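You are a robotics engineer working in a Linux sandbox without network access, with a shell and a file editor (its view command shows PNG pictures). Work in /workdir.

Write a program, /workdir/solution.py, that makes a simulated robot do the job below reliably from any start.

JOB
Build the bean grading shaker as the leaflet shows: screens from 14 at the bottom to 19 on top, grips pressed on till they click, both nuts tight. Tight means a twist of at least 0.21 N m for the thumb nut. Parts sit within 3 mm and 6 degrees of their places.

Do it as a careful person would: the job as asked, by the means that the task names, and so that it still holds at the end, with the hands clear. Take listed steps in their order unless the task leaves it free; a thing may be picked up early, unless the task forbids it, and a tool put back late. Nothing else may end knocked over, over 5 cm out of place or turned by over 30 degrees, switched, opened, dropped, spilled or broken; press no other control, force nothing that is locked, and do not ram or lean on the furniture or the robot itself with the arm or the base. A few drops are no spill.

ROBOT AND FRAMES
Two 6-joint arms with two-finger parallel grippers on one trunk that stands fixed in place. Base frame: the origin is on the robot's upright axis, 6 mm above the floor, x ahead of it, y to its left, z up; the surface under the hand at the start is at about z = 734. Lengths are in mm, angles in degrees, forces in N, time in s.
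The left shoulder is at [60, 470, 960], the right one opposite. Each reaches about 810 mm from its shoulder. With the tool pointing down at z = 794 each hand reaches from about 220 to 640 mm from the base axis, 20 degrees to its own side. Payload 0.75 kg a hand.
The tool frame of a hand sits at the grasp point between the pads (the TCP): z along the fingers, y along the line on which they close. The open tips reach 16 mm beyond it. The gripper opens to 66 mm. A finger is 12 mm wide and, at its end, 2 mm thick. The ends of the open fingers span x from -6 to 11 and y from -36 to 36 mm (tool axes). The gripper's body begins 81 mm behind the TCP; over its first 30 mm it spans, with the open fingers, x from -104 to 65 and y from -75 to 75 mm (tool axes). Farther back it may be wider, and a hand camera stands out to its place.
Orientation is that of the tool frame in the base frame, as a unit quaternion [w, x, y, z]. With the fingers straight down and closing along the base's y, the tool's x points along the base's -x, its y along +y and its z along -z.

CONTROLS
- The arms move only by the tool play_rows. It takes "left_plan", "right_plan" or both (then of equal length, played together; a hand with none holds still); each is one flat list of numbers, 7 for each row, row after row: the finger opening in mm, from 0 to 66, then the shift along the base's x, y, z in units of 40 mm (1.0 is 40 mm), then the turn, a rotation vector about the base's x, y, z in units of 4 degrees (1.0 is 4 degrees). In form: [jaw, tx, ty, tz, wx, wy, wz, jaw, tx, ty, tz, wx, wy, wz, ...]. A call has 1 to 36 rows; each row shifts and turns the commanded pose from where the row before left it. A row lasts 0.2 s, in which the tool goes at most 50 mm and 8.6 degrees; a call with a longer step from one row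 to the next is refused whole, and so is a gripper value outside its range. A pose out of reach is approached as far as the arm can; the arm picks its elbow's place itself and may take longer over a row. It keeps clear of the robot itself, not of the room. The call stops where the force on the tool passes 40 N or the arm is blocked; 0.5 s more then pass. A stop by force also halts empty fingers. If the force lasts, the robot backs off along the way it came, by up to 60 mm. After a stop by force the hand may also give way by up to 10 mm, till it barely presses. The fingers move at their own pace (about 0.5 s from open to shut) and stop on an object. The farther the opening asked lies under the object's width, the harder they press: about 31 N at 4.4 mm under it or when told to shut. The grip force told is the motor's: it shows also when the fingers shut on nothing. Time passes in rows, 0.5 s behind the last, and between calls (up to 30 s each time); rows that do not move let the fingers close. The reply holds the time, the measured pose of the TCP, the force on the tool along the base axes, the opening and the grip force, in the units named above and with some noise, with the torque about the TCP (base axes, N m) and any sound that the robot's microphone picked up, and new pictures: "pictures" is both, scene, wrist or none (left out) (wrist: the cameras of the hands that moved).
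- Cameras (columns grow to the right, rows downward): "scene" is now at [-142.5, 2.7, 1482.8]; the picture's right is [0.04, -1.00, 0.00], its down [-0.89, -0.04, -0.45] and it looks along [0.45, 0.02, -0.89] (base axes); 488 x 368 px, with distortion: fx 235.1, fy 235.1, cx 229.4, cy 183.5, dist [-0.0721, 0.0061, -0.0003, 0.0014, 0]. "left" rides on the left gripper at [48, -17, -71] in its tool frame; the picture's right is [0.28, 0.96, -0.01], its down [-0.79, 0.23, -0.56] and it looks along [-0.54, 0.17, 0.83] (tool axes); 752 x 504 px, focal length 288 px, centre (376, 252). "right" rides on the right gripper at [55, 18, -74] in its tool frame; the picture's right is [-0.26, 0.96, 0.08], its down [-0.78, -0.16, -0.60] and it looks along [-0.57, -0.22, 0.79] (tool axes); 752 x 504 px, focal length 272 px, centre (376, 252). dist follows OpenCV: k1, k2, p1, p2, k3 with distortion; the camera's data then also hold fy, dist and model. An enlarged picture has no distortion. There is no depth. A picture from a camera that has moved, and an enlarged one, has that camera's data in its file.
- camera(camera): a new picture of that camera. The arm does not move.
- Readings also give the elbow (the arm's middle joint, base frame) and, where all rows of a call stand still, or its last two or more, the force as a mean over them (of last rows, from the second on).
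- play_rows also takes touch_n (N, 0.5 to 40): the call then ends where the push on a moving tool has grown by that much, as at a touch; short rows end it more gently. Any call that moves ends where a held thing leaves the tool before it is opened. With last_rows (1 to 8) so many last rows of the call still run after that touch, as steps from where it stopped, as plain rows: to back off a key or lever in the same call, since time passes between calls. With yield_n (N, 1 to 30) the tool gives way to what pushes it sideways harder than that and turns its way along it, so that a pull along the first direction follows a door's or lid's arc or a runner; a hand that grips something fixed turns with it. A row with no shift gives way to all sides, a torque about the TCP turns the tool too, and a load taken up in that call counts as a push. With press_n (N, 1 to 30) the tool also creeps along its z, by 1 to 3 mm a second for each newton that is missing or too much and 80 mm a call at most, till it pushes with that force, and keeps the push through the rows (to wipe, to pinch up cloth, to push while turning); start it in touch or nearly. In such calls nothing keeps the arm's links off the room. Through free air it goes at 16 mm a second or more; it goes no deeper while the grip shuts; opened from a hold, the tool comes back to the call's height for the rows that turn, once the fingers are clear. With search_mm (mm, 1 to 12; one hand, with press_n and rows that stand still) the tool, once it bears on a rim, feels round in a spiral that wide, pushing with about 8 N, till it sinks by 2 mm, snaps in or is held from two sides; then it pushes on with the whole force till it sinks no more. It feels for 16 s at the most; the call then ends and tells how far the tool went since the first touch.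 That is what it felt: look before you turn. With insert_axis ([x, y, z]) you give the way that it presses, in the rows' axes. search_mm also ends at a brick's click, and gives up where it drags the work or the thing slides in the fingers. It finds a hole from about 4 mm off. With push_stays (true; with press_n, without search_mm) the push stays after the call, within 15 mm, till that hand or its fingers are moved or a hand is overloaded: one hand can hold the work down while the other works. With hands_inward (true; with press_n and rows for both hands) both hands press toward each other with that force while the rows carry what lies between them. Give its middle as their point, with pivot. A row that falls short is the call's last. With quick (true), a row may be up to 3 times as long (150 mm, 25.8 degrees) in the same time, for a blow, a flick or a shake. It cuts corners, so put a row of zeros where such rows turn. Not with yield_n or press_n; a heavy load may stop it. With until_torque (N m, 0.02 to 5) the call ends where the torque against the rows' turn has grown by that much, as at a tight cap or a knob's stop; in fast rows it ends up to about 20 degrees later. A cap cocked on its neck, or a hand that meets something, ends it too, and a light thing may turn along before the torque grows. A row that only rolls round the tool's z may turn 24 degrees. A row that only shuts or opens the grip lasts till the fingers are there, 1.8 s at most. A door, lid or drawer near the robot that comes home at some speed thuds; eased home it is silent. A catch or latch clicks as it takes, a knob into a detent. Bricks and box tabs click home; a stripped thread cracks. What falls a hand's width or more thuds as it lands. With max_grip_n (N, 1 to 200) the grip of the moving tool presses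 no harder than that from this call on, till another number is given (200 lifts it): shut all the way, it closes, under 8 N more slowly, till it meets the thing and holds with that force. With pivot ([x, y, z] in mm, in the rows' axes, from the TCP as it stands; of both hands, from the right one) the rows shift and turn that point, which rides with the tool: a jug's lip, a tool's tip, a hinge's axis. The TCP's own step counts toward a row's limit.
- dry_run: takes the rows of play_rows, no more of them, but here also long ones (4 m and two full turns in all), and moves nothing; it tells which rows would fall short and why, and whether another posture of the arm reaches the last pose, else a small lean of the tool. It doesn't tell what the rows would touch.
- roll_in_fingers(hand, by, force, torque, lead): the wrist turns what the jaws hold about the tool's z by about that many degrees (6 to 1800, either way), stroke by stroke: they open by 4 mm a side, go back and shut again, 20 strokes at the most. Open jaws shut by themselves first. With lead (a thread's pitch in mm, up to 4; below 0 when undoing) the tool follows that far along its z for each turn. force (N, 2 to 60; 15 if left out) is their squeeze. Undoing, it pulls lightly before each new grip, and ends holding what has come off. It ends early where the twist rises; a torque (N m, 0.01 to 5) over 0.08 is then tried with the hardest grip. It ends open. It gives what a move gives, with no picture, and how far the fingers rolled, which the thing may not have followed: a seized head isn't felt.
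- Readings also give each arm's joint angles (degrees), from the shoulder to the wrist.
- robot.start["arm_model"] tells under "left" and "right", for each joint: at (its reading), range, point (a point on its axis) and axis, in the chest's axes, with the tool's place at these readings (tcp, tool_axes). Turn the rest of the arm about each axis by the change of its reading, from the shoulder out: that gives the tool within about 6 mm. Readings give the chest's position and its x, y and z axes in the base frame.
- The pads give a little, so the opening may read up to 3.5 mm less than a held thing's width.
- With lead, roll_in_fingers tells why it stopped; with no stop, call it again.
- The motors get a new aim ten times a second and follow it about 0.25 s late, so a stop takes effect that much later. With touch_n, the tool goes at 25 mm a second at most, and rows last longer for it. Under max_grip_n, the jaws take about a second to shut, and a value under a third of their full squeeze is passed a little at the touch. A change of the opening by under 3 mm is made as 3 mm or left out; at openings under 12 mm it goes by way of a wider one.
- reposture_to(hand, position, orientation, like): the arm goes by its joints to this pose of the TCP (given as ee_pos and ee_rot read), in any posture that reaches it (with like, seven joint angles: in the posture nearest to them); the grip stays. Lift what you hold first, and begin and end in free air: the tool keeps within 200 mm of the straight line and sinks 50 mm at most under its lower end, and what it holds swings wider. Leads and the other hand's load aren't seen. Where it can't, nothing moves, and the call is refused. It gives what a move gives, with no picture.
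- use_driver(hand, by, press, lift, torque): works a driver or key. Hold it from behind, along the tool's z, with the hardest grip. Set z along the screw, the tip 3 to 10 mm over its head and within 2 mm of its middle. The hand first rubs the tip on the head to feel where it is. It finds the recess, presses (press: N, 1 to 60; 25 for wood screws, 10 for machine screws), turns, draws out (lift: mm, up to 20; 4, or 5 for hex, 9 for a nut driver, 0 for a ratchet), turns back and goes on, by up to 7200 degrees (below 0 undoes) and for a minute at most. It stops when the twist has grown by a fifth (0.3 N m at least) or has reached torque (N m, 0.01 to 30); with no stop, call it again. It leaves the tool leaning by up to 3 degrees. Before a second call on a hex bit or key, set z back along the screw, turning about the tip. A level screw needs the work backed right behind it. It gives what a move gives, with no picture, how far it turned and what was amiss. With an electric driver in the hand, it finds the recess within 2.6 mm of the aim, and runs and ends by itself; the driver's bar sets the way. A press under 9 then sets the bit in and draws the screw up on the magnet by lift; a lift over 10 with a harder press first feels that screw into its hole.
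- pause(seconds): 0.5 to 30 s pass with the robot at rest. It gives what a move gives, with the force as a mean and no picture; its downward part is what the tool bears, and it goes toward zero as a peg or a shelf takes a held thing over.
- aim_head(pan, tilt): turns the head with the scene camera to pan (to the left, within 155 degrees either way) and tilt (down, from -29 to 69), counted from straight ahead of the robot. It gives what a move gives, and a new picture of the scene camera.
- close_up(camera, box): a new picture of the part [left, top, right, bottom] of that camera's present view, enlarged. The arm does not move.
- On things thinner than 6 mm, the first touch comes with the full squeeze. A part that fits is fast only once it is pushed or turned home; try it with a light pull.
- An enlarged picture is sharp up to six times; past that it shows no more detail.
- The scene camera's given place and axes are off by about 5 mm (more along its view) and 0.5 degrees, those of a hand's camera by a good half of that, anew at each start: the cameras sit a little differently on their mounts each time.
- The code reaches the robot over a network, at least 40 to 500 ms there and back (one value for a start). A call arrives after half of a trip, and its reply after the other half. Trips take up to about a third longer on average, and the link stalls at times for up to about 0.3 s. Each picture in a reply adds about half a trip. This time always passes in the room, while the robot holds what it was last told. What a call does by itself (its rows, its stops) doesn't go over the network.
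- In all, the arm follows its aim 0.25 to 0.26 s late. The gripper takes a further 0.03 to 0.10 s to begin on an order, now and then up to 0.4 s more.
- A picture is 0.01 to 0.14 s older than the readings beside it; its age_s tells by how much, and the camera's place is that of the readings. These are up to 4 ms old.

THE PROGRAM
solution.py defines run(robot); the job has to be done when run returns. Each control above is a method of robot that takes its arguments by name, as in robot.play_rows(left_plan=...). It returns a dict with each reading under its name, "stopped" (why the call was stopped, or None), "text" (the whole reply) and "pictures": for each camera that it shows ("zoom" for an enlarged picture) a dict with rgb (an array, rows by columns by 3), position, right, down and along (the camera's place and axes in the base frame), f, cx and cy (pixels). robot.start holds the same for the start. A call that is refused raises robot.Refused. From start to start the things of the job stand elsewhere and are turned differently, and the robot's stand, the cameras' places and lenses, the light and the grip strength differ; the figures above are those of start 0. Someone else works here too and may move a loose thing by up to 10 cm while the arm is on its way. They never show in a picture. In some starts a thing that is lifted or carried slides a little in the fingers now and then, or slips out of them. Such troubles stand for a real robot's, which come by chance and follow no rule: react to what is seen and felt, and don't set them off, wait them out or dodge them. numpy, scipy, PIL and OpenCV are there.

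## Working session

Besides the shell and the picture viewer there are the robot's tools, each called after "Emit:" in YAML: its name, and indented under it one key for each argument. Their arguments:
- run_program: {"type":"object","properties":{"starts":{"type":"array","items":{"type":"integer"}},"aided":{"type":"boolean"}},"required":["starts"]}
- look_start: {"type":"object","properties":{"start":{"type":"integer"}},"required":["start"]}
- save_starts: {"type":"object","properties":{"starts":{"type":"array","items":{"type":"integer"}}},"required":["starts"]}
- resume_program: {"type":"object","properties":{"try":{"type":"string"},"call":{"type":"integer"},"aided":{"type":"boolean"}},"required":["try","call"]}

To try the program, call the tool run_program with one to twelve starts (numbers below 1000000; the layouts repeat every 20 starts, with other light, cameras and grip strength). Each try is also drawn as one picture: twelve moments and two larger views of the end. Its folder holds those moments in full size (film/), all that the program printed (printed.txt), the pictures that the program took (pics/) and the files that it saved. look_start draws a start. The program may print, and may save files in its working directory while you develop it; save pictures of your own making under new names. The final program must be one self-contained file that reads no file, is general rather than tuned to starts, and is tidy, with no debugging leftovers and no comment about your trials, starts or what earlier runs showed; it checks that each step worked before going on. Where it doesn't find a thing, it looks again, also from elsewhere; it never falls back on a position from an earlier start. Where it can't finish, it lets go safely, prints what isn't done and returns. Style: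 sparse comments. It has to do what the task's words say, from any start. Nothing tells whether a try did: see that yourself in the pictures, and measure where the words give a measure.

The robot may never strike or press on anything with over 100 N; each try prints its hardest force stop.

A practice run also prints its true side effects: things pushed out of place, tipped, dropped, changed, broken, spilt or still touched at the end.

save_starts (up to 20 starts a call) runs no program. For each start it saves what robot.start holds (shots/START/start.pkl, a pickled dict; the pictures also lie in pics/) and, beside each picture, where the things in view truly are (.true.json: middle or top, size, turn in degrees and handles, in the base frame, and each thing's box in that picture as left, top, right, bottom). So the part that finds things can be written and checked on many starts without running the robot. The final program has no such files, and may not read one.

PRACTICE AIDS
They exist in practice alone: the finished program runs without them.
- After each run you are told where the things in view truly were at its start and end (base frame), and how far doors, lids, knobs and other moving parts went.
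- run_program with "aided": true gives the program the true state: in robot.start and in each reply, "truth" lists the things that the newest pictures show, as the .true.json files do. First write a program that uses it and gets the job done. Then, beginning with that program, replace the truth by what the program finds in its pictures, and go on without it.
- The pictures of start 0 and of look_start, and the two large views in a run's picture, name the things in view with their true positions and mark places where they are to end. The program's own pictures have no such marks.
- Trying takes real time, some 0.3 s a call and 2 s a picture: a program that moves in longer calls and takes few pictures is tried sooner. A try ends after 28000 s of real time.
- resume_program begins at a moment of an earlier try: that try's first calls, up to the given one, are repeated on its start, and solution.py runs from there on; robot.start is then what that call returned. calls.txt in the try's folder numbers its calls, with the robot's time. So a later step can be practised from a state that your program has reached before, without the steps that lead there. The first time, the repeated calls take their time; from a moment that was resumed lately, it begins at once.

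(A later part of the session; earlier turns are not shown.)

View /tmp/m.jpg

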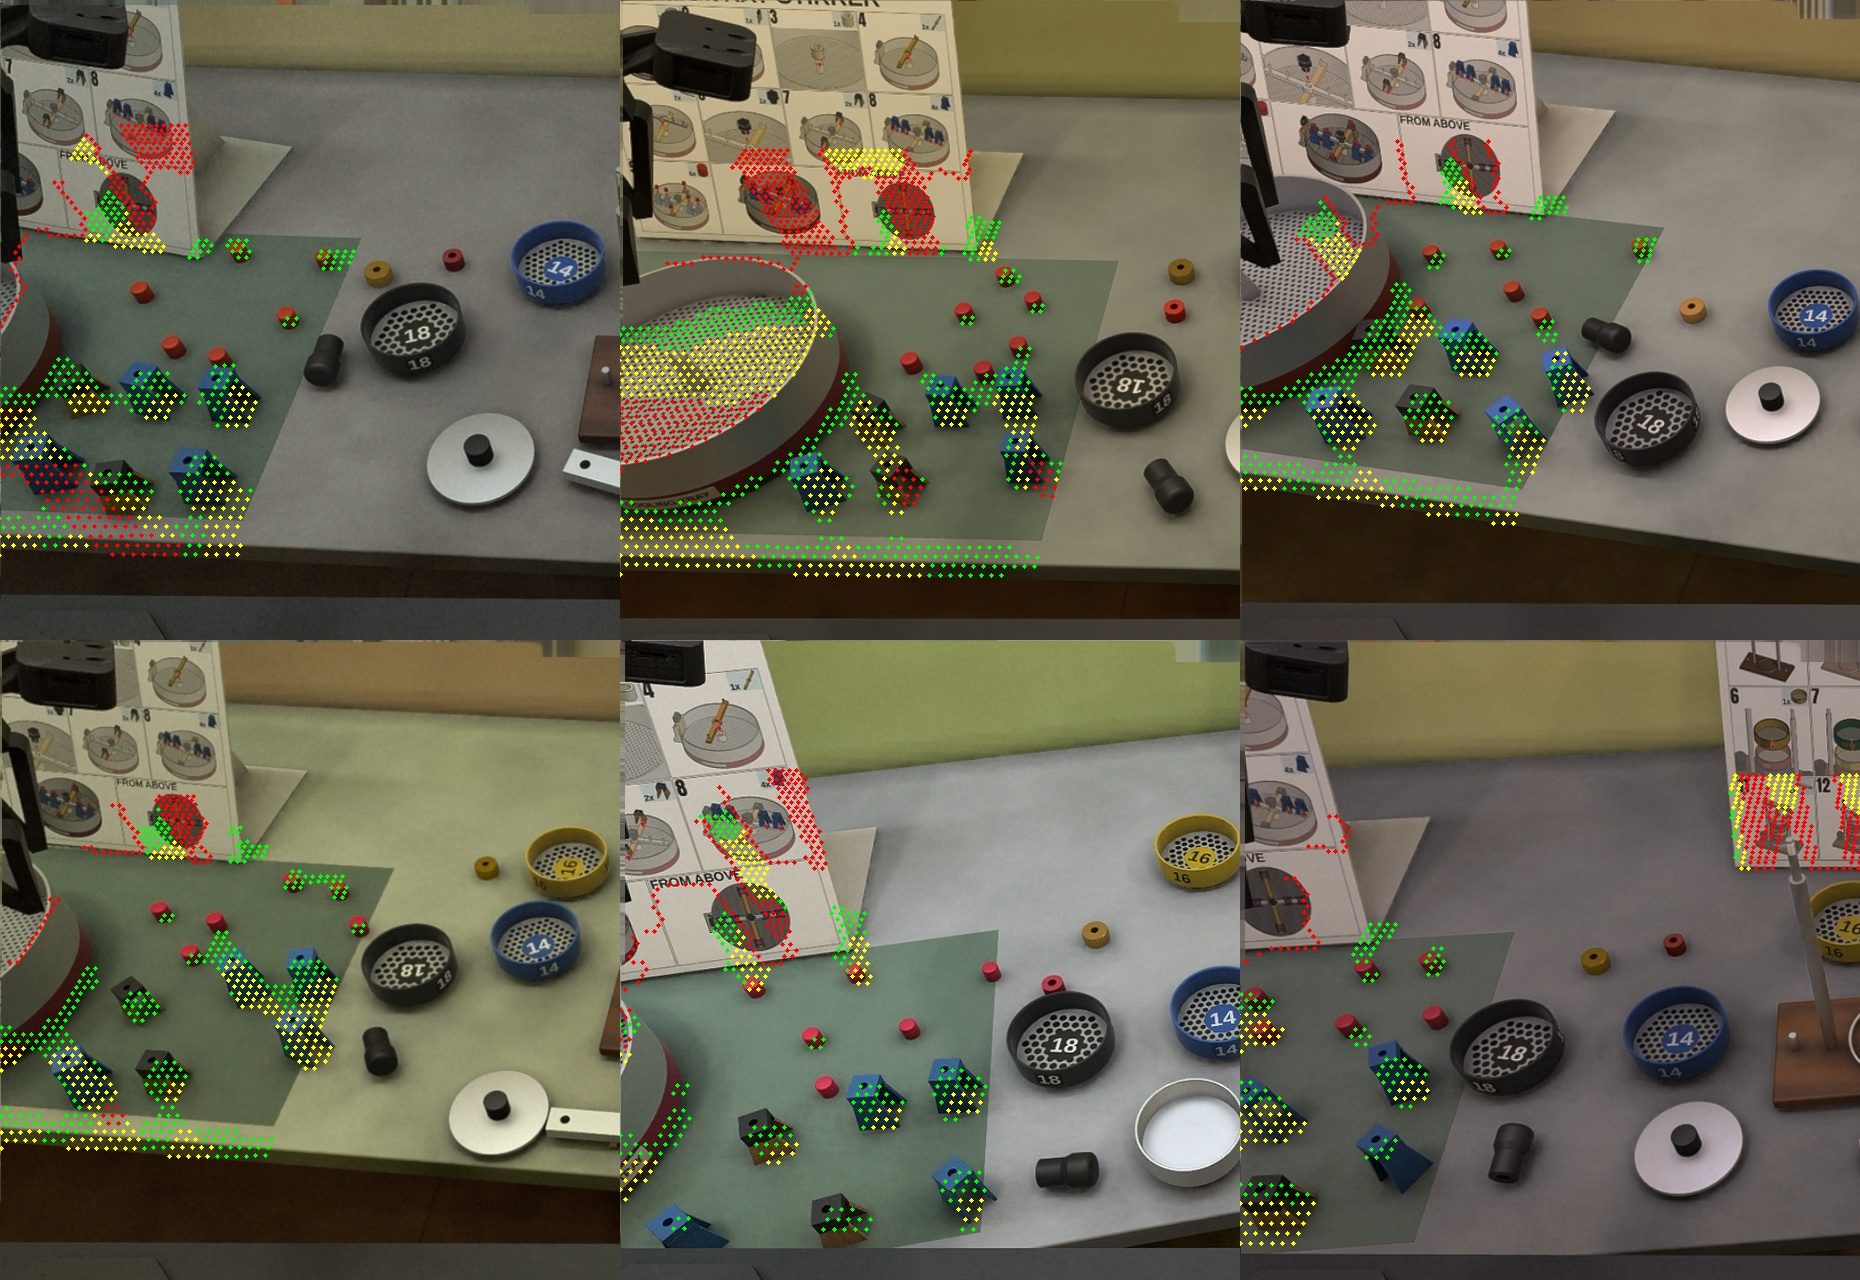

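```bash
cd /workdir && wc -l src/*.py && cat src/a_kin.py src/d_arm.py
```

```text
  119 src/a_kin.py
  337 src/b_vision.py
  136 src/c_parts.py
  229 src/d_arm.py
  155 src/e_find.py
  185 src/f_cell.py
  309 src/g_plan.py
  364 src/h_job.py
 1834 total
from contextlib import suppress
from functools import cached_property
from itertools import product

import cv2
import numpy as np
from scipy.ndimage import binary_erosion, binary_opening
from scipy.sparse.csgraph import dijkstra
from scipy.spatial import ConvexHull, KDTree
from scipy.spatial.distance import cdist
from scipy.spatial.transform import Rotation

X, Y, Z = np.eye(3)
rad, deg = np.radians, np.degrees
norm, inv = np.linalg.norm, np.linalg.inv


def unit(v):
    v = np.asarray(v, float)
    return v / np.maximum(norm(v, axis=-1, keepdims=True), 1e-12)


def rot(vec):
    return Rotation.from_rotvec(vec).as_matrix()


def rotvec(R):
    return Rotation.from_matrix(R[:3, :3]).as_rotvec()


def pose(p=(0, 0, 0), R=None):
    T = np.eye(4)
    T[:3, 3] = p
    if R is not None:
        T[:3, :3] = R
    return T


def apply(T, P):
    return np.asarray(P, float) @ T[:3, :3].T + T[:3, 3]


def rz(a):
    c, s = np.cos(a), np.sin(a)
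    return np.array([[c, -s, 0], [s, c, 0], [0, 0, 1]])


def ry(a):
    c, s = np.cos(a), np.sin(a)
    return np.array([[c, 0, s], [0, 1, 0], [-s, 0, c]])


DOWN = ry(np.pi)


def wrap(a):
    return (a + np.pi) % (2 * np.pi) - np.pi


def blend(A, B, t):
    return pose(A[:3, 3] + t * (B[:3, 3] - A[:3, 3]), rot(t * rotvec(B[:3, :3] @ A[:3, :3].T)) @ A[:3, :3])


def gap(A, B):
    """Distance in mm and angle in degrees between two poses."""
    return norm(A[:3, 3] - B[:3, 3]), deg(norm(rotvec(A[:3, :3] @ B[:3, :3].T)))


def shifted(T, d):
    return pose(T[:3, 3] + d, T[:3, :3])


UPPER, FORE, HAND, CRANK = 305.85, 300.0, 199.85, rad(11.227)
Q_MIN, Q_MAX = rad([-110, -80, 24, -130, 12, -175]), rad([110, 72, 160, 130, 126, 175])
SHOULDER = {'left': np.array([60., 470, 960]), 'right': np.array([60., -470, 960])}


def chain(side, q):
    """Elbow, wrist, tool pose and joint axes for six joint angles."""
    A = rz(q[0])
    B = A @ ry(q[1] + q[2])
    C = B @ rz(q[3]) @ ry(q[4])
    elbow = SHOULDER[side] + UPPER * (A @ ry(q[1] + CRANK))[:, 2]
    wrist = elbow + FORE * B[:, 2]
    axes = np.array([Z, A[:, 1], A[:, 1], B[:, 2], C[:, 1], C[:, 2]])
    return elbow, wrist, pose(wrist + HAND * C[:, 2], C @ rz(q[5])), axes


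def forward(side, q):
    return chain(side, q)[2]


def jacobian(side, q):
    elbow, wrist, T, axes = chain(side, q)
    points = np.array([SHOULDER[side], SHOULDER[side], elbow, wrist, wrist, wrist])
    return np.vstack([np.cross(axes, T[:3, 3] - points).T, axes.T])


def carry(frame, about):
    """Turns a small world motion about one pose's origin into a motion in another pose's axes."""
    R, d = frame[:3, :3].T, frame[:3, 3] - about[:3, 3]
    return np.block([[R, R @ np.cross(np.eye(3), d).T], [0 * R, R]])


def allowed(q, margin):
    return bool(np.all((q > Q_MIN + rad(margin)) & (q < Q_MAX - rad(margin))))


def inverse(side, T, margin=0.0):
    """Joint angles with the elbow up and the wrist unflipped; with a margin, None where they are out of range."""
    w = T[:3, 3] - HAND * T[:3, 2] - SHOULDER[side]
    bend = np.arccos(np.clip((w @ w - UPPER ** 2 - FORE ** 2) / (2 * UPPER * FORE), -1, 1))
    q0 = np.arctan2(w[1], w[0])
    q1 = np.arctan2(np.hypot(w[0], w[1]), w[2]) - np.arctan2(FORE * np.sin(bend), UPPER + FORE * np.cos(bend)) - CRANK
    q2 = bend + CRANK
    M = (rz(q0) @ ry(q1 + q2)).T @ T[:3, :3]
    q = np.array([q0, q1, q2, np.arctan2(M[1, 2], M[0, 2]), np.arccos(np.clip(M[2, 2], -1, 1)),
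                  np.arctan2(M[2, 1], -M[2, 0])])
    return q if margin is None or allowed(q, margin) else None


# ---------------------------------------------------------------- one arm

# Spread of the joint offsets, the sag, the camera's mount and the shoulder's place against the work.
ERROR_SPREAD = np.r_[rad([.8, 1, 1, 2.2, 2.5, 2.5]), rad([.01, .3, .5, 2, 2, 2]), 3, 3, 3, rad([.3, .3, .3]),
                     8, 8, 10, rad([.3, .3, .6])]
STIFFNESS = 1000 * np.array([43, 265, 227, 35, 37, 10.])
WORK = pose([450, 0, 800])


def camera_pose(picture):
    U, _, V = np.linalg.svd(np.array([picture['right'], picture['down'], picture['along']]).T)
    return pose(picture['position'], U @ V)


def read_pose(reply, side):
    return pose(reply[side + '_ee_pos'], Rotation.from_quat(np.roll(reply[side + '_ee_rot'], -1)).as_matrix())


def twist(x):
    return pose(x[:3], rot(x[3:6]))


def own_weight(side, q):
    elbow, wrist, T, axes = chain(side, q)
    S = SHOULDER[side]
    levers = np.array([.3 * S + .7 * elbow, (elbow + wrist) / 2, apply(T, [-8, 0, -115])])[:, None] \
        - [S, S, elbow, wrist, wrist, wrist]
    masses = np.array([[.8] * 2 + [0] * 4, [.75] * 3 + [0] * 3, [.9] * 6])
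    return 9.81e-3 * np.sum(masses * (levers[..., 0] * axes[:, 1] - levers[..., 1] * axes[:, 0]), 0)


def friction_band(side, q):
    """How far the command has to lead each joint to move it backward (first row) or forward."""
    load = own_weight(side, q)
    middle = -load * [0, .185, .1, 1.2, .3, 0]
    half = [.13, .32, .4, .1, .13, .2] + np.abs(load) * [0, .088, 0, 0, 0, 0]
    return rad([middle - half, middle + half])


def forearm_pose(tool, q):
    return pose(apply(tool, -HAND * Z), rz(q[0]) @ ry(q[1] + q[2] + np.pi))


class Trouble(Exception):
    pass


class Arm:
    def __init__(self, robot, side):
        self.robot, self.side, self.sign = robot, side, 1 if side == 'left' else -1
        self.mount = inv(read_pose(robot.start, side)) @ camera_pose(robot.start['pictures'][side])
        self.tool = Frame(np.eye(4), None, hand_body(self.mount))
        self.fingers = [Frame(np.eye(4), self.tool, [finger(sign)]) for sign in (-1, 1)]
        self.camera = Frame(self.mount, self.tool)
        self.error, self.sightings, self.trim = np.zeros(24), [], np.eye(4)
        self.forearm = Frame(np.eye(4), None, [prism(42, (0, 115)), prism(28, (115, FORE))])
        self.links = [self.tool, self.forearm, *self.fingers]
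        self.jaw, self.held, self.bias, self.heard = 66.0, None, np.zeros(6), ''
        self.corners = np.vstack([s.corners for link in (self.tool, *self.fingers) for s in link.shapes])
        self.home = pose([330, 470 * self.sign, 1080], rz(rad(-65 * self.sign)) @ DOWN)
        self.aim = None
        self.read(robot.start)

    @property
    def parked(self):
        return gap(self.home, self.tool.T)[0] < 45

    def sync(self):
        """Makes the commanded pose the measured one."""
        self.aim = read_pose(self.reply, self.side)
        position, orientation, like = (self.reply[self.side + key] for key in ('_ee_pos', '_ee_rot', '_joint angles'))
        with suppress(self.robot.Refused):
            self.read(self.robot.reposture_to(hand=self.side, position=position, orientation=orientation, like=like))

    def read(self, reply):
        self.reply = reply
        self.heard += str(reply.get('heard') or '')
        self.q = inverse(self.side, read_pose(reply, self.side), None)
        self.width = reply[self.side + '_gripper_width']
        self.force, self.moment = (np.array(reply[self.side + key]) for key in ('_ft_force', '_moment'))
        self.tool.T = self.place(self.q)
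        self.forearm.T = forearm_pose(self.tool.T, self.q)
        for frame, sign in zip(self.fingers, (-1, 1)):
            frame.local = pose(sign * Y * self.width / 2)

    def modelled(self, q):
        e = self.error
        return WORK @ twist(e[18:]) @ inv(WORK) @ forward(self.side, q + e[:6] + e[6:12] * own_weight(self.side, q))

    def place(self, q):
        """Where the tool truly is at these joint readings."""
        return self.trim @ self.modelled(q)

    def solve(self, T, margin=4):
        """The joint readings at which the tool truly is at T, or None."""
        e = self.error
        q = inverse(self.side, WORK @ inv(self.trim @ WORK @ twist(e[18:])) @ T, margin - 5)
        if q is None:
            return None
        q = q - e[:6]
        q = q - e[6:12] * own_weight(self.side, q - e[6:12] * own_weight(self.side, q))
        return q if allowed(q, margin) else None

    def calibrate(self):
        """Fits the error model to the camera poses seen so far; returns the misfit."""
        for _ in range(5):
            H, b = np.diag(ERROR_SPREAD ** -2), -self.error / ERROR_SPREAD ** 2
            misfit = -b @ self.error
            for age, (q, seen, covariance) in enumerate(reversed(self.sightings)):
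                T = self.modelled(q)
                C = T @ self.mount @ twist(self.error[12:])
                miss = inv(C) @ seen.T
                miss = np.r_[miss[:3, 3], rotvec(miss)]
                J = carry(C, T) @ jacobian(self.side, q + self.error[:6])
                J = np.hstack([J, J * own_weight(self.side, q), np.eye(6), carry(C, WORK)])
                weight = np.linalg.inv(covariance + np.diag([.7] * 3 + [rad(.17)] * 3) ** 2 * (1 + age / 20))
                size = miss @ weight @ miss
                weight /= 1 + size / 20 if self.error.any() else 1
                H, b, misfit = H + J.T @ weight @ J, b + J.T @ weight @ miss, misfit + 20 * np.log1p(size / 20)
            self.error = self.error + np.linalg.solve(H, b)
        self.camera.local, self.trim = self.mount @ twist(self.error[12:]), np.eye(4)
        self.tool.T = self.place(self.q)
        return misfit

    def rows(self, poses):
        rows = []
        for T in poses:
            mm, degrees = gap(T, self.aim)
            n = int(max(mm / 48, degrees / 8.3)) + 1
            shift = np.round((T[:3, 3] - self.aim[:3, 3]) / n, 1)
            turn = np.round(deg(rotvec(T[:3, :3] @ self.aim[:3, :3].T)) / n, 2)
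            rows += [[self.jaw, *shift / 40, *turn / 4]] * n
            self.aim = pose(self.aim[:3, 3] + n * shift, rot(n * rad(turn)) @ self.aim[:3, :3])
        return rows

    def play(self, rows, **options):
        for i in range(0, len(rows), 36):
            plan = {self.side + '_plan': [float(v) for row in rows[i:i + 36] for v in row]}
            self.read(self.robot.play_rows(**plan, **options))
            fault = self.reply['stopped'] or ('out of reach' in self.reply['text'] and f'the {self.side} arm fell short')
            if fault:
                self.aim = None
                raise Trouble(fault)

    def follow(self, path, pace=25, free=True, push=0):
        """Moves through joint waypoints, leading each joint by its friction band and by a downward push in N."""
        if not path:
            return
        if self.aim is None:
            self.sync()
        steps = [self.q]
        for goal in path:
            move = jacobian(self.side, (steps[-1] + goal) / 2) @ (goal - steps[-1])
            length = max(norm(move[:3]), 4.5 * deg(norm(move[3:])))
            steps += list(np.linspace(steps[-1], goal, int(length / pace) + 2)[1:])
        for _ in range(int(np.log2(1 + min(length, pace) / 6))):
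            steps.insert(-1, (steps[-2] + steps[-1]) / 2)
        poses = []
        for a, b in zip(steps, steps[1:]):
            way = np.sign(b - a) * (np.abs(b - a) > rad([.02, .02, .03, .08, .08, .15]))
            band = friction_band(self.side, b)
            lead = np.select([way < 0, way > 0], band, band.mean(0)) - push * jacobian(self.side, b)[2] / STIFFNESS
            poses.append(forward(self.side, b + self.bias + lead))
        self.play(self.rows(poses + poses[-1:]))
        if free:
            self.bias = (self.bias + .35 * (steps[-1] - self.q).clip(-rad(.6), rad(.6))).clip(-rad(3), rad(3))

    def path(self, poses):
        """Joint waypoints through these poses, as far as the arm gets without swinging a joint round."""
        path = [self.q]
        for T in poses:
            q = self.solve(T, -3)
            if q is None or np.abs(q - path[-1]).max() > 1.5:
                break
            path.append(q)
        return path[1:]

    def line(self, T, whole=True):
        mm, degrees = gap(self.tool.T, T)
        n = int(max(mm, 3 * degrees) / 15) + 1
        path = self.path([blend(self.tool.T, T, (k + 1) / n) for k in range(n)])
        if whole and len(path) < n:
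            raise Trouble('a pose is out of reach')
        return path

    def settle(self, T, within=1.0, tries=4):
        """Goes straight to T and corrects till the readings agree."""
        for _ in range(tries):
            if norm((T[:3, 3] - self.tool.p) * [1, 1, .4]) < within and gap(T, self.tool.T)[1] < .4 + .5 * within:
                break
            self.follow(self.line(T), 15)

    def lower(self, T, start, end, slack=4):
        """Goes down from `start` to `end` mm over T in short steps; returns whether the tool kept up."""
        for height in [*np.arange(start, end + 1, -9), end]:
            self.follow(self.line(shifted(T, height * Z)), 5, False)
            if self.tool.p[2] - T[2, 3] > height + slack:
                return False
        return True

    def leave(self, shifts):
        """Goes through these shifts from where the tool is, as far as the arm reaches."""
        T = self.tool.T
        for shift in shifts:
            self.follow(self.line(shifted(T, shift), False), 15)

    def grip(self, opening, squeeze=200):
        self.jaw = float(np.clip(opening, 0, 66))
        self.play([[self.jaw, 0, 0, 0, 0, 0, 0]] * (2 if squeeze > 30 else 10), max_grip_n=squeeze)

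    def stroke(self, pieces, opening, wary):
        """Turns what it grips piece by piece, lets go and turns back; returns the jaw's changes and the greatest twist."""
        back, changes, twists = [self.q], [], []
        for poses in pieces:
            path, width = self.path(poses), self.width
            self.follow(path, 25, False, 2)
            back += path
            changes.append(self.width - width)
            twists.append(self.moment @ self.tool.T[:3, 2] / self.tool.T[2, 2])
            if wary and (abs(changes[-1]) > .05 or twists[-1] > .26):
                break
        self.grip(opening)
        self.follow(back[::-1], 36)
        return changes, max(twists)

    def has(self, part):
        return self.jaw == 0 and max(.7, part.width - 4.5) < self.width < part.width + 3
```

```bash
cd /workdir && cat src/h_job.py
```

```text
# ---------------------------------------------------------------- the job

LOOKOUTS = [((340, 230, 1085), 50, 25, -45), ((400, 330, 890), 40, 5, 70), ((520, 300, 900), 70, 30, 40),
            ((300, 250, 880), 60, -5, -30), ((380, 260, 860), 45, 42, 0), ((420, 250, 1060), 40, 35, 130)]
FASTENED = ('grip', 'nut')
TIGHT = .21


class Job(Planner):
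    def park(self, but=None):
        for arm in self.arms:
            if self.head is None:
                home = arm.solve(arm.home)
                arm.follow([arm.q - rad([0, 13, 0, 0, 0, 0]), home - rad([0, 4, 0, 0, 0, 0]), home])
            elif arm is not but and not arm.parked:
                self.travel(arm, arm.home)

    def reach(self, arm, T, jaw):
        self.park(arm)
        arm.jaw = jaw
        self.travel(arm, T)

    def survey(self):
        """Finds the parts, and learns the errors of both arms from their cameras."""
        self.park()
        for pan, tilt in ((0, 50), (-7, 53), (3, 48)):
            self.aim_head(pan, tilt)
            self.parts, self.base, view = [], None, self.overview()
            self.gauge(view)
            self.recognise(view, KIT + KIT)
            if len(self.parts) == len(KIT):
                break
        if self.base is None:
            raise Trouble('the base was not found')
        self.clutter, self.uneven = clutter(view, self.parts)
        for arm in self.arms:
            self.register(arm, self.hand_view(arm).freeze(), 9, 3)
            for (x, y, z), yaw, lean, roll in LOOKOUTS:
                R = rz(rad(-yaw * arm.sign)) @ ry(-rad(lean)) @ rz(rad(-roll * arm.sign)) @ DOWN
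                T = pose([x, self.base.p[1] + y * arm.sign, z], R)
                if cheapest(arm, [[T]], 66, self.obstacles(arm))[0] < 3:
                    with suppress(Trouble):
                        self.travel(arm, T)
                        self.register(arm, self.hand_view(arm).freeze(), *((5, 1.5) if arm.sightings else (9, 3)))
            self.park()
        self.adjust(view)
        self.recognise(view, KIT, True)
        self.clutter, self.uneven = clutter(view, self.parts, [seen for arm in self.arms for _, seen, _ in arm.sightings])
        self.first, self.seats = (view, [p.middle for p in self.parts]), seats_on(self.base)

    def loose(self, seat):
        """The part for a seat; where the head does not see one, the hands look behind and beside the shaker."""
        away = unit((self.base.p - self.head.p) * [1, 1, 0])
        spots = self.base.p + np.array([130 * away, 250 * away, -110 * away, 250 * Y, -250 * Y])
        for spot, arm in product(spots, self.arms):
            found = [p for p in self.parts if p.name == seat.name and all(s.part is not p for s in self.seats)]
            if found:
                return min(found, key=lambda p: (not seat.near(p), p.p[1] * np.sign(seat.local[0, 3])))
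            turned = [rz(rad(yaw)) @ ry(rad(lean)) @ DOWN for yaw in range(0, 360, 20) for lean in (-35, -20, 20, 35)]
            options = [[pose(spot - R @ [-20, 0, 200], R)] for R in turned]
            i = cheapest(arm, options, 66, self.obstacles(arm), None, 3)[1]
            if i is not None:
                self.reach(arm, options[i][0], 66)
                self.recognise(self.hand_view(arm), KIT, True)
        raise Trouble(f'the {seat.name} was not found')

    def pick(self, arm, part, G):
        way, lean = self.way_out(part), 4 * (part.kind == 'bar')
        room = clearance(arm, arm.solve(part.T @ G), part.width + PLAY, self.obstacles(arm, part))[1]
        jaw = part.width + PLAY + np.clip(room - PLAY / 2, 0, 10)
        self.reach(arm, shifted(part.T @ G, way[0]), jaw)
        for shift in (way[-1], 30 * Z):
            arm.settle(shifted(part.T @ G, shift), 3)
            if (self.measure(arm, part, [4, 4, lean], [lean, lean, 8]) < .8
                    and self.measure(arm, part, 5, 6, (2 * part.radius + 110,), False) < .65):
                raise Trouble(f'the {part.name} is not where it was')
        T = part.T @ G
        T = shifted(T, max(0, TABLE + 2 - apply(T, TIPS)[:, 2].min()) * Z)
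        arm.settle(shifted(T, 28 * Z), 2 if room > 10 else 1)
        if not arm.lower(T, 16, 5, 6):
            raise Trouble(f'the way to the {part.name} is blocked')
        arm.settle(T, 1.2, 3)
        arm.grip(0, part.squeeze)
        if not arm.has(part):
            arm.grip(jaw)
            raise Trouble(f'the {part.name} is not between the fingers')
        part.attach(arm.tool)
        arm.held, part.hold, part.turned = part, G, 0.0
        arm.leave(way[::-1])
        self.check_hold(arm)

    def check_hold(self, arm, spans=(), learn=True):
        """Finds how the part lies in the fingers now."""
        part, local = arm.held, arm.held.local
        if self.measure(arm, part, 3, [4, 9, 4], spans, learn) < .65:
            part.local = local
            if self.measure(arm, part, 6, 10, (2 * part.radius + 110,), False) < .5:
                part.local = local
                raise Trouble(f'the {part.name} has shifted in the hand')

    def let_go(self, arm, way):
        part, arm.held = arm.held, None
        part.attach(None)
        arm.grip(part.width + 14)
        arm.leave(way[::-1])

    def lay_down(self, arm, T):
        part, local = arm.held, arm.held.local
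        part.T = T
        holds = [H for _, H in (self.picking(arm, part, G) for G in (inv(local), part.hold)) if H is not None]
        part.local = local
        if not holds:
            raise Trouble(f'the {part.name} cannot be laid down there')
        goal = T @ holds[0]
        self.travel(arm, shifted(goal, HOVER * Z))
        with suppress(Trouble):
            self.check_hold(arm)
        lowest = apply(goal, np.vstack([apply(part.local, part.points), TIPS]))[:, 2].min()
        goal = shifted(goal, (TABLE - lowest) * Z)
        arm.settle(shifted(goal, 14 * Z), 2)
        arm.lower(goal, 6, -1.5)
        self.let_go(arm, [HOVER * Z])
        part.T = T

    def insert(self, arm, part, seat):
        yaw = self.placing(arm, part, inv(part.local), seat)[1]
        if yaw is None:
            raise Trouble(f'the {part.name} cannot be brought to its place as it is held')

        def goal(shift, turn=0):
            return shifted(seat.over(0, yaw - turn), shift) @ inv(part.local)

        way, below = seat.approach(part), self.seats[self.seats.index(seat) - 1]
        mouth = .7 * below.offset(below.part) if part.kind in ('screen', 'lid') else 0
        spans = (2 * part.radius + 110,) + (70,) * (part.kind in ('nut', 'buffer'))
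        self.travel(arm, goal(way[0]))
        self.check_hold(arm, spans[:1])
        arm.follow(arm.line(goal(way[-1])), 15)
        started = False
        for attempt in range(9):
            if not started:
                # The cameras are least sure along the head's line of sight, so later tries zigzag that way.
                aim = mouth + .35 * attempt * (-1) ** attempt * X + self.rng.normal() * .08 * attempt * Y
                turn = self.rng.normal() * rad(.1) * attempt
                arm.settle(goal(aim + (seat.depth + 7) * Z, turn), 1.5)
                self.check_hold(arm, spans)
                arm.settle(goal(aim + (seat.depth + 3) * Z, turn), .7)
            start, end = min(seat.depth, seat.height(part)) - 5, seat.depth - 8 if part.kind == 'nut' else -3
            arm.lower(goal(aim, turn), start, end, 7 if started else 4)
            self.check_hold(arm, spans, False)
            if seat.bears(part) and seat.height(part) < (12 if part.kind in FASTENED else 3):
                break
            started = seat.bears(part) and not started
            if not started:
                arm.leave([max(0, seat.p[2] + seat.depth + 7 - part.p[2]) * Z])
                if part.local[:3, 2] @ part.hold[2, :3] < np.cos(rad(20)):
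                    raise Trouble(f'the {part.name} has turned in the fingers')
        else:
            raise Trouble(f'the {part.name} does not go on')
        if part.radius > 20 and norm(seat.offset(part)) > 1.2:
            arm.follow(arm.line(shifted(arm.tool.T, -seat.offset(part) - Z)), 5, False)
        if part.kind == 'nut':
            arm.follow(arm.path([goal(seat.height(part) * Z, turn) for turn in rad(range(10, 51, 10))]), 25, False, 3)
        self.let_go(arm, [d + 12 * Z for d in way] if part.radius > 20 else [38 * Z])

    def press(self, grip, seat):
        """Presses on a grip with the shut fingers, harder and harder, till it clicks."""
        _, arm, G = self.touching(grip, seat, pokes(grip))
        if arm is None:
            raise Trouble('the grip cannot be reached')
        self.reach(arm, seat.over(25) @ G, 0)
        arm.settle(seat.over(12) @ G, 2)
        if self.measure(arm, grip, [1, 1, 3], [2, 2, 0], (140,)) < .5:
            raise Trouble('the grip is not on its pin')
        T = seat.over(max(0, seat.height(grip) - 1)) @ G
        arm.settle(shifted(T, 6 * Z), 1.5)
        sunk = 0
        for push in (0, 5, 10, 15, 20, 24, 28, 32):
            arm.follow(arm.line(shifted(T, -sunk * Z)), 5, False, push)
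            sunk = max(0, T[2, 3] - arm.tool.p[2])
            if self.clicked() or sunk > 9:
                break
        arm.leave([35 * Z])

    def clicked(self):
        return any(sound in arm.heard for arm in self.arms for sound in ('snap', 'click'))

    def screw(self, nut, seat):
        """Runs a nut down stroke by stroke, and turns on till the hardest grip slips over its knurl."""
        arm, G, yaws = self.sweep(nut, seat)
        jaw, testing, slips = nut.width + 13, False, 0
        if len(yaws) < 5:
            raise Trouble('the thumb nut cannot be turned where it is')

        def at(yaw, up=0.0):
            return seat.over(np.clip(nut.p[2] - seat.p[2], -2, seat.depth) + up, yaw)

        self.reach(arm, at(yaws[0], 30) @ G, jaw)
        self.measure(arm, nut, [.5, .5, 2], [1, 1, 0], (130,))
        while slips < 4:
            if nut.turned > 3800:
                raise Trouble('the thumb nut does not get tight')
            first = yaws[0] - testing * rad(self.rng.uniform(0, 15))
            arm.settle(at(first) @ G, 1.5)
            nut.T = at(0)
            if self.measure(arm, nut, [.3, .3, 1], [.5, .5, 0], learn=False) < .5:
                raise Trouble('the thumb nut is not on its rod')
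            arm.settle(at(first) @ G, 1, 2)
            arm.grip(0)
            if not arm.has(nut):
                raise Trouble('the thumb nut is not between the fingers')
            # A long slip would roll the nut out of the fingers, so near the end the strokes go in pieces.
            near = nut.turned > 1500 or seat.height(nut) < 2
            pieces = first - rad([[8], [16], [24], [32]]) if testing else np.array_split(yaws[1:], near * len(yaws) // 2 or 1)
            changes, twist = arm.stroke([[at(yaw, -.3) @ G for yaw in piece] for piece in pieces], jaw, not testing)
            nut.turned += deg(first - pieces[len(changes) - 1][-1])
            seat.caught = nut.turned > 700
            slipped = max(changes) > .05 and min(changes) < -.05
            slips = slips + 1 + (twist >= TIGHT) if slipped else max(0, slips - .5)
            testing = slipped or (near and not testing and (len(changes) < len(pieces) or abs(changes[-1]) > .05))
        seat.caught = seat.done = True
        arm.leave([35 * Z])

    def nudge(self, lid, seat):
        arm, T, side = self.nudging(lid, seat)
        if arm is None:
            raise Trouble('the lid cannot be reached')
        away = 29 * side + 30 * Z
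        self.reach(arm, shifted(T, away), 0)
        self.measure(arm, lid, [1, 1, 0], 0, (220,))
        arm.settle(T, 1.5)
        for _ in range(14):
            self.measure(arm, lid, [1.5, 1.5, 0], 0, (220,), False)
            ahead = seat.offset(lid) @ side
            if ahead < .7 or (T[:3, 3] - arm.tool.p) @ side > 20:
                break
            room = clearance(arm, arm.q, 0, apply(lid.T, lid.shapes[0].cloud(1.5)))[1]
            arm.follow(arm.line(shifted(arm.tool.T, -side * max(room, min(ahead, 1.3)))), 5, False)
        arm.leave([12 * side, away])

    def straighten(self):
        """Pushes the stack back where it has crept aside; returns whether all of it is within its tolerance."""
        seat = next(seat for seat in self.seats if seat.name == 'lid')
        for attempt in range(6):
            self.locate([self.enlarge(seat.p + 20 * Z, 220)], seat.part, [2.5, 2.5, 0], 0)
            if attempt == 5 or norm(seat.offset(seat.part)) < 1.5:
                break
            with suppress(Trouble):
                self.nudge(seat.part, seat)
                self.park()
            self.get_clear()
        return all(norm(seat.offset(seat.part)) < 3 for seat in self.seats if seat.done)

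    def bring(self, part, seat, attempt):
        cost, arm, G = self.plan(part, seat, attempt)
        relay = self.relay(part, seat, min(cost, 30) - 2.5) if cost > 5 + attempt / 2 else None
        if relay:
            self.pick(relay[0], part, relay[1])
            self.lay_down(relay[0], relay[2])
            self.measure(relay[0], part, [6, 6, 0], [0, 0, 12])
            cost, arm, G = self.plan(part, seat)
        if arm is None:
            raise Trouble(f'the {part.name} cannot be reached')
        self.pick(arm, part, G)
        self.insert(arm, part, seat)

    def withdraw(self):
        """Lays down what is still held and brings both hands clear."""
        for arm in self.arms:
            part = arm.held
            if part and arm.has(part) and not any(seat.bears(part) for seat in self.seats):
                arm.leave(self.way_out(part)[::-1])
                for T in sorted(self.free_places(part, 80), key=lambda T: gap(T, part.T)[0]):
                    if arm.held and arm.has(part):
                        with suppress(Trouble):
                            self.lay_down(arm, T)
            elif part:
                part.attach(None)
                arm.held = None
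            if not arm.held and not arm.parked:
                arm.grip(max(arm.jaw, arm.width + 14 * (arm.jaw == 0 and arm.width > .7)))
                arm.leave([35 * Z])
        self.park()

    def sits(self, part, seat):
        """Whether the head sees the part home in its seat."""
        if not seat.near(part):
            return False
        mm = 2.5 if part.radius > 20 else .6
        part.T = seat.over(np.clip(part.p[2] - seat.p[2], 0, seat.depth))
        view = self.enlarge(part.middle, 2 * part.points[:, 0].max() + 110)
        self.locate([view], part, [mm, mm, 2 + seat.depth / 5], [2.5, 2.5, 0])
        highest = seat.depth if part.kind in FASTENED else 3.5 if part.radius > 20 else 2.4
        if not self.shows(view, part) or seat.height(part) > highest:
            return False
        if part.kind in LOOSE_FITS:
            part.T = seat.T
            self.locate([view], part, [mm, mm, 0], 0)
        return norm(seat.offset(part)) < (4.5 if part.radius > 20 else 2.6)

    def judge(self, part, seat):
        part.attach(self.base)
        if part.kind == 'grip' and self.clicked():
            seat.caught = seat.done = True
        seat.part = part if seat.caught or self.sits(part, seat) else None
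        if not seat.part:
            part.attach(None)
        elif part.kind not in FASTENED:
            seat.done = True
        if seat.done and part.kind not in LOOSE_FITS:
            part.T = seat.T

    def mount(self, seat):
        fault = 'it does not sit right'
        for arm in self.arms:
            arm.heard = ''
        for attempt in range(8):
            part = seat.part
            try:
                if not part:
                    part = self.loose(seat)
                    self.bring(part, seat, attempt)
                    part.attach(self.base)
                if part.kind == 'grip' and not self.clicked():
                    self.press(part, seat)
                if part.kind == 'nut':
                    self.screw(part, seat)
                self.park()
            except (Trouble, self.robot.Refused, ValueError) as trouble:
                fault = trouble
                self.get_clear()
            view = self.overview()
            self.follow_base(view)
            if part:
                self.judge(part, seat)
            self.review(view)
            if seat.done:
                return
        raise Trouble(f'the {seat.name} could not be mounted: {fault}')

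    def get_clear(self):
        for _ in range(3):
            with suppress(Trouble):
                self.withdraw()
                if not any(arm.held for arm in self.arms):
                    return
        raise Trouble('the hands could not be brought clear')


def run(robot):
    job = Job(robot)
    try:
        job.survey()
        for seat in job.seats:
            job.mount(seat)
            straight = seat.part.kind not in ('bar', 'nut') or job.straighten()
        print('The shaker is built.' if straight else 'All parts are on, but the stack could not be straightened.')
    except (Trouble, robot.Refused, ValueError) as trouble:
        with suppress(Trouble, robot.Refused, ValueError):
            job.get_clear()
        missing = ', '.join(seat.name for seat in job.seats if not seat.done) or 'all parts'
        print(f'Stopped: {trouble}. Not mounted: {missing}.')
```

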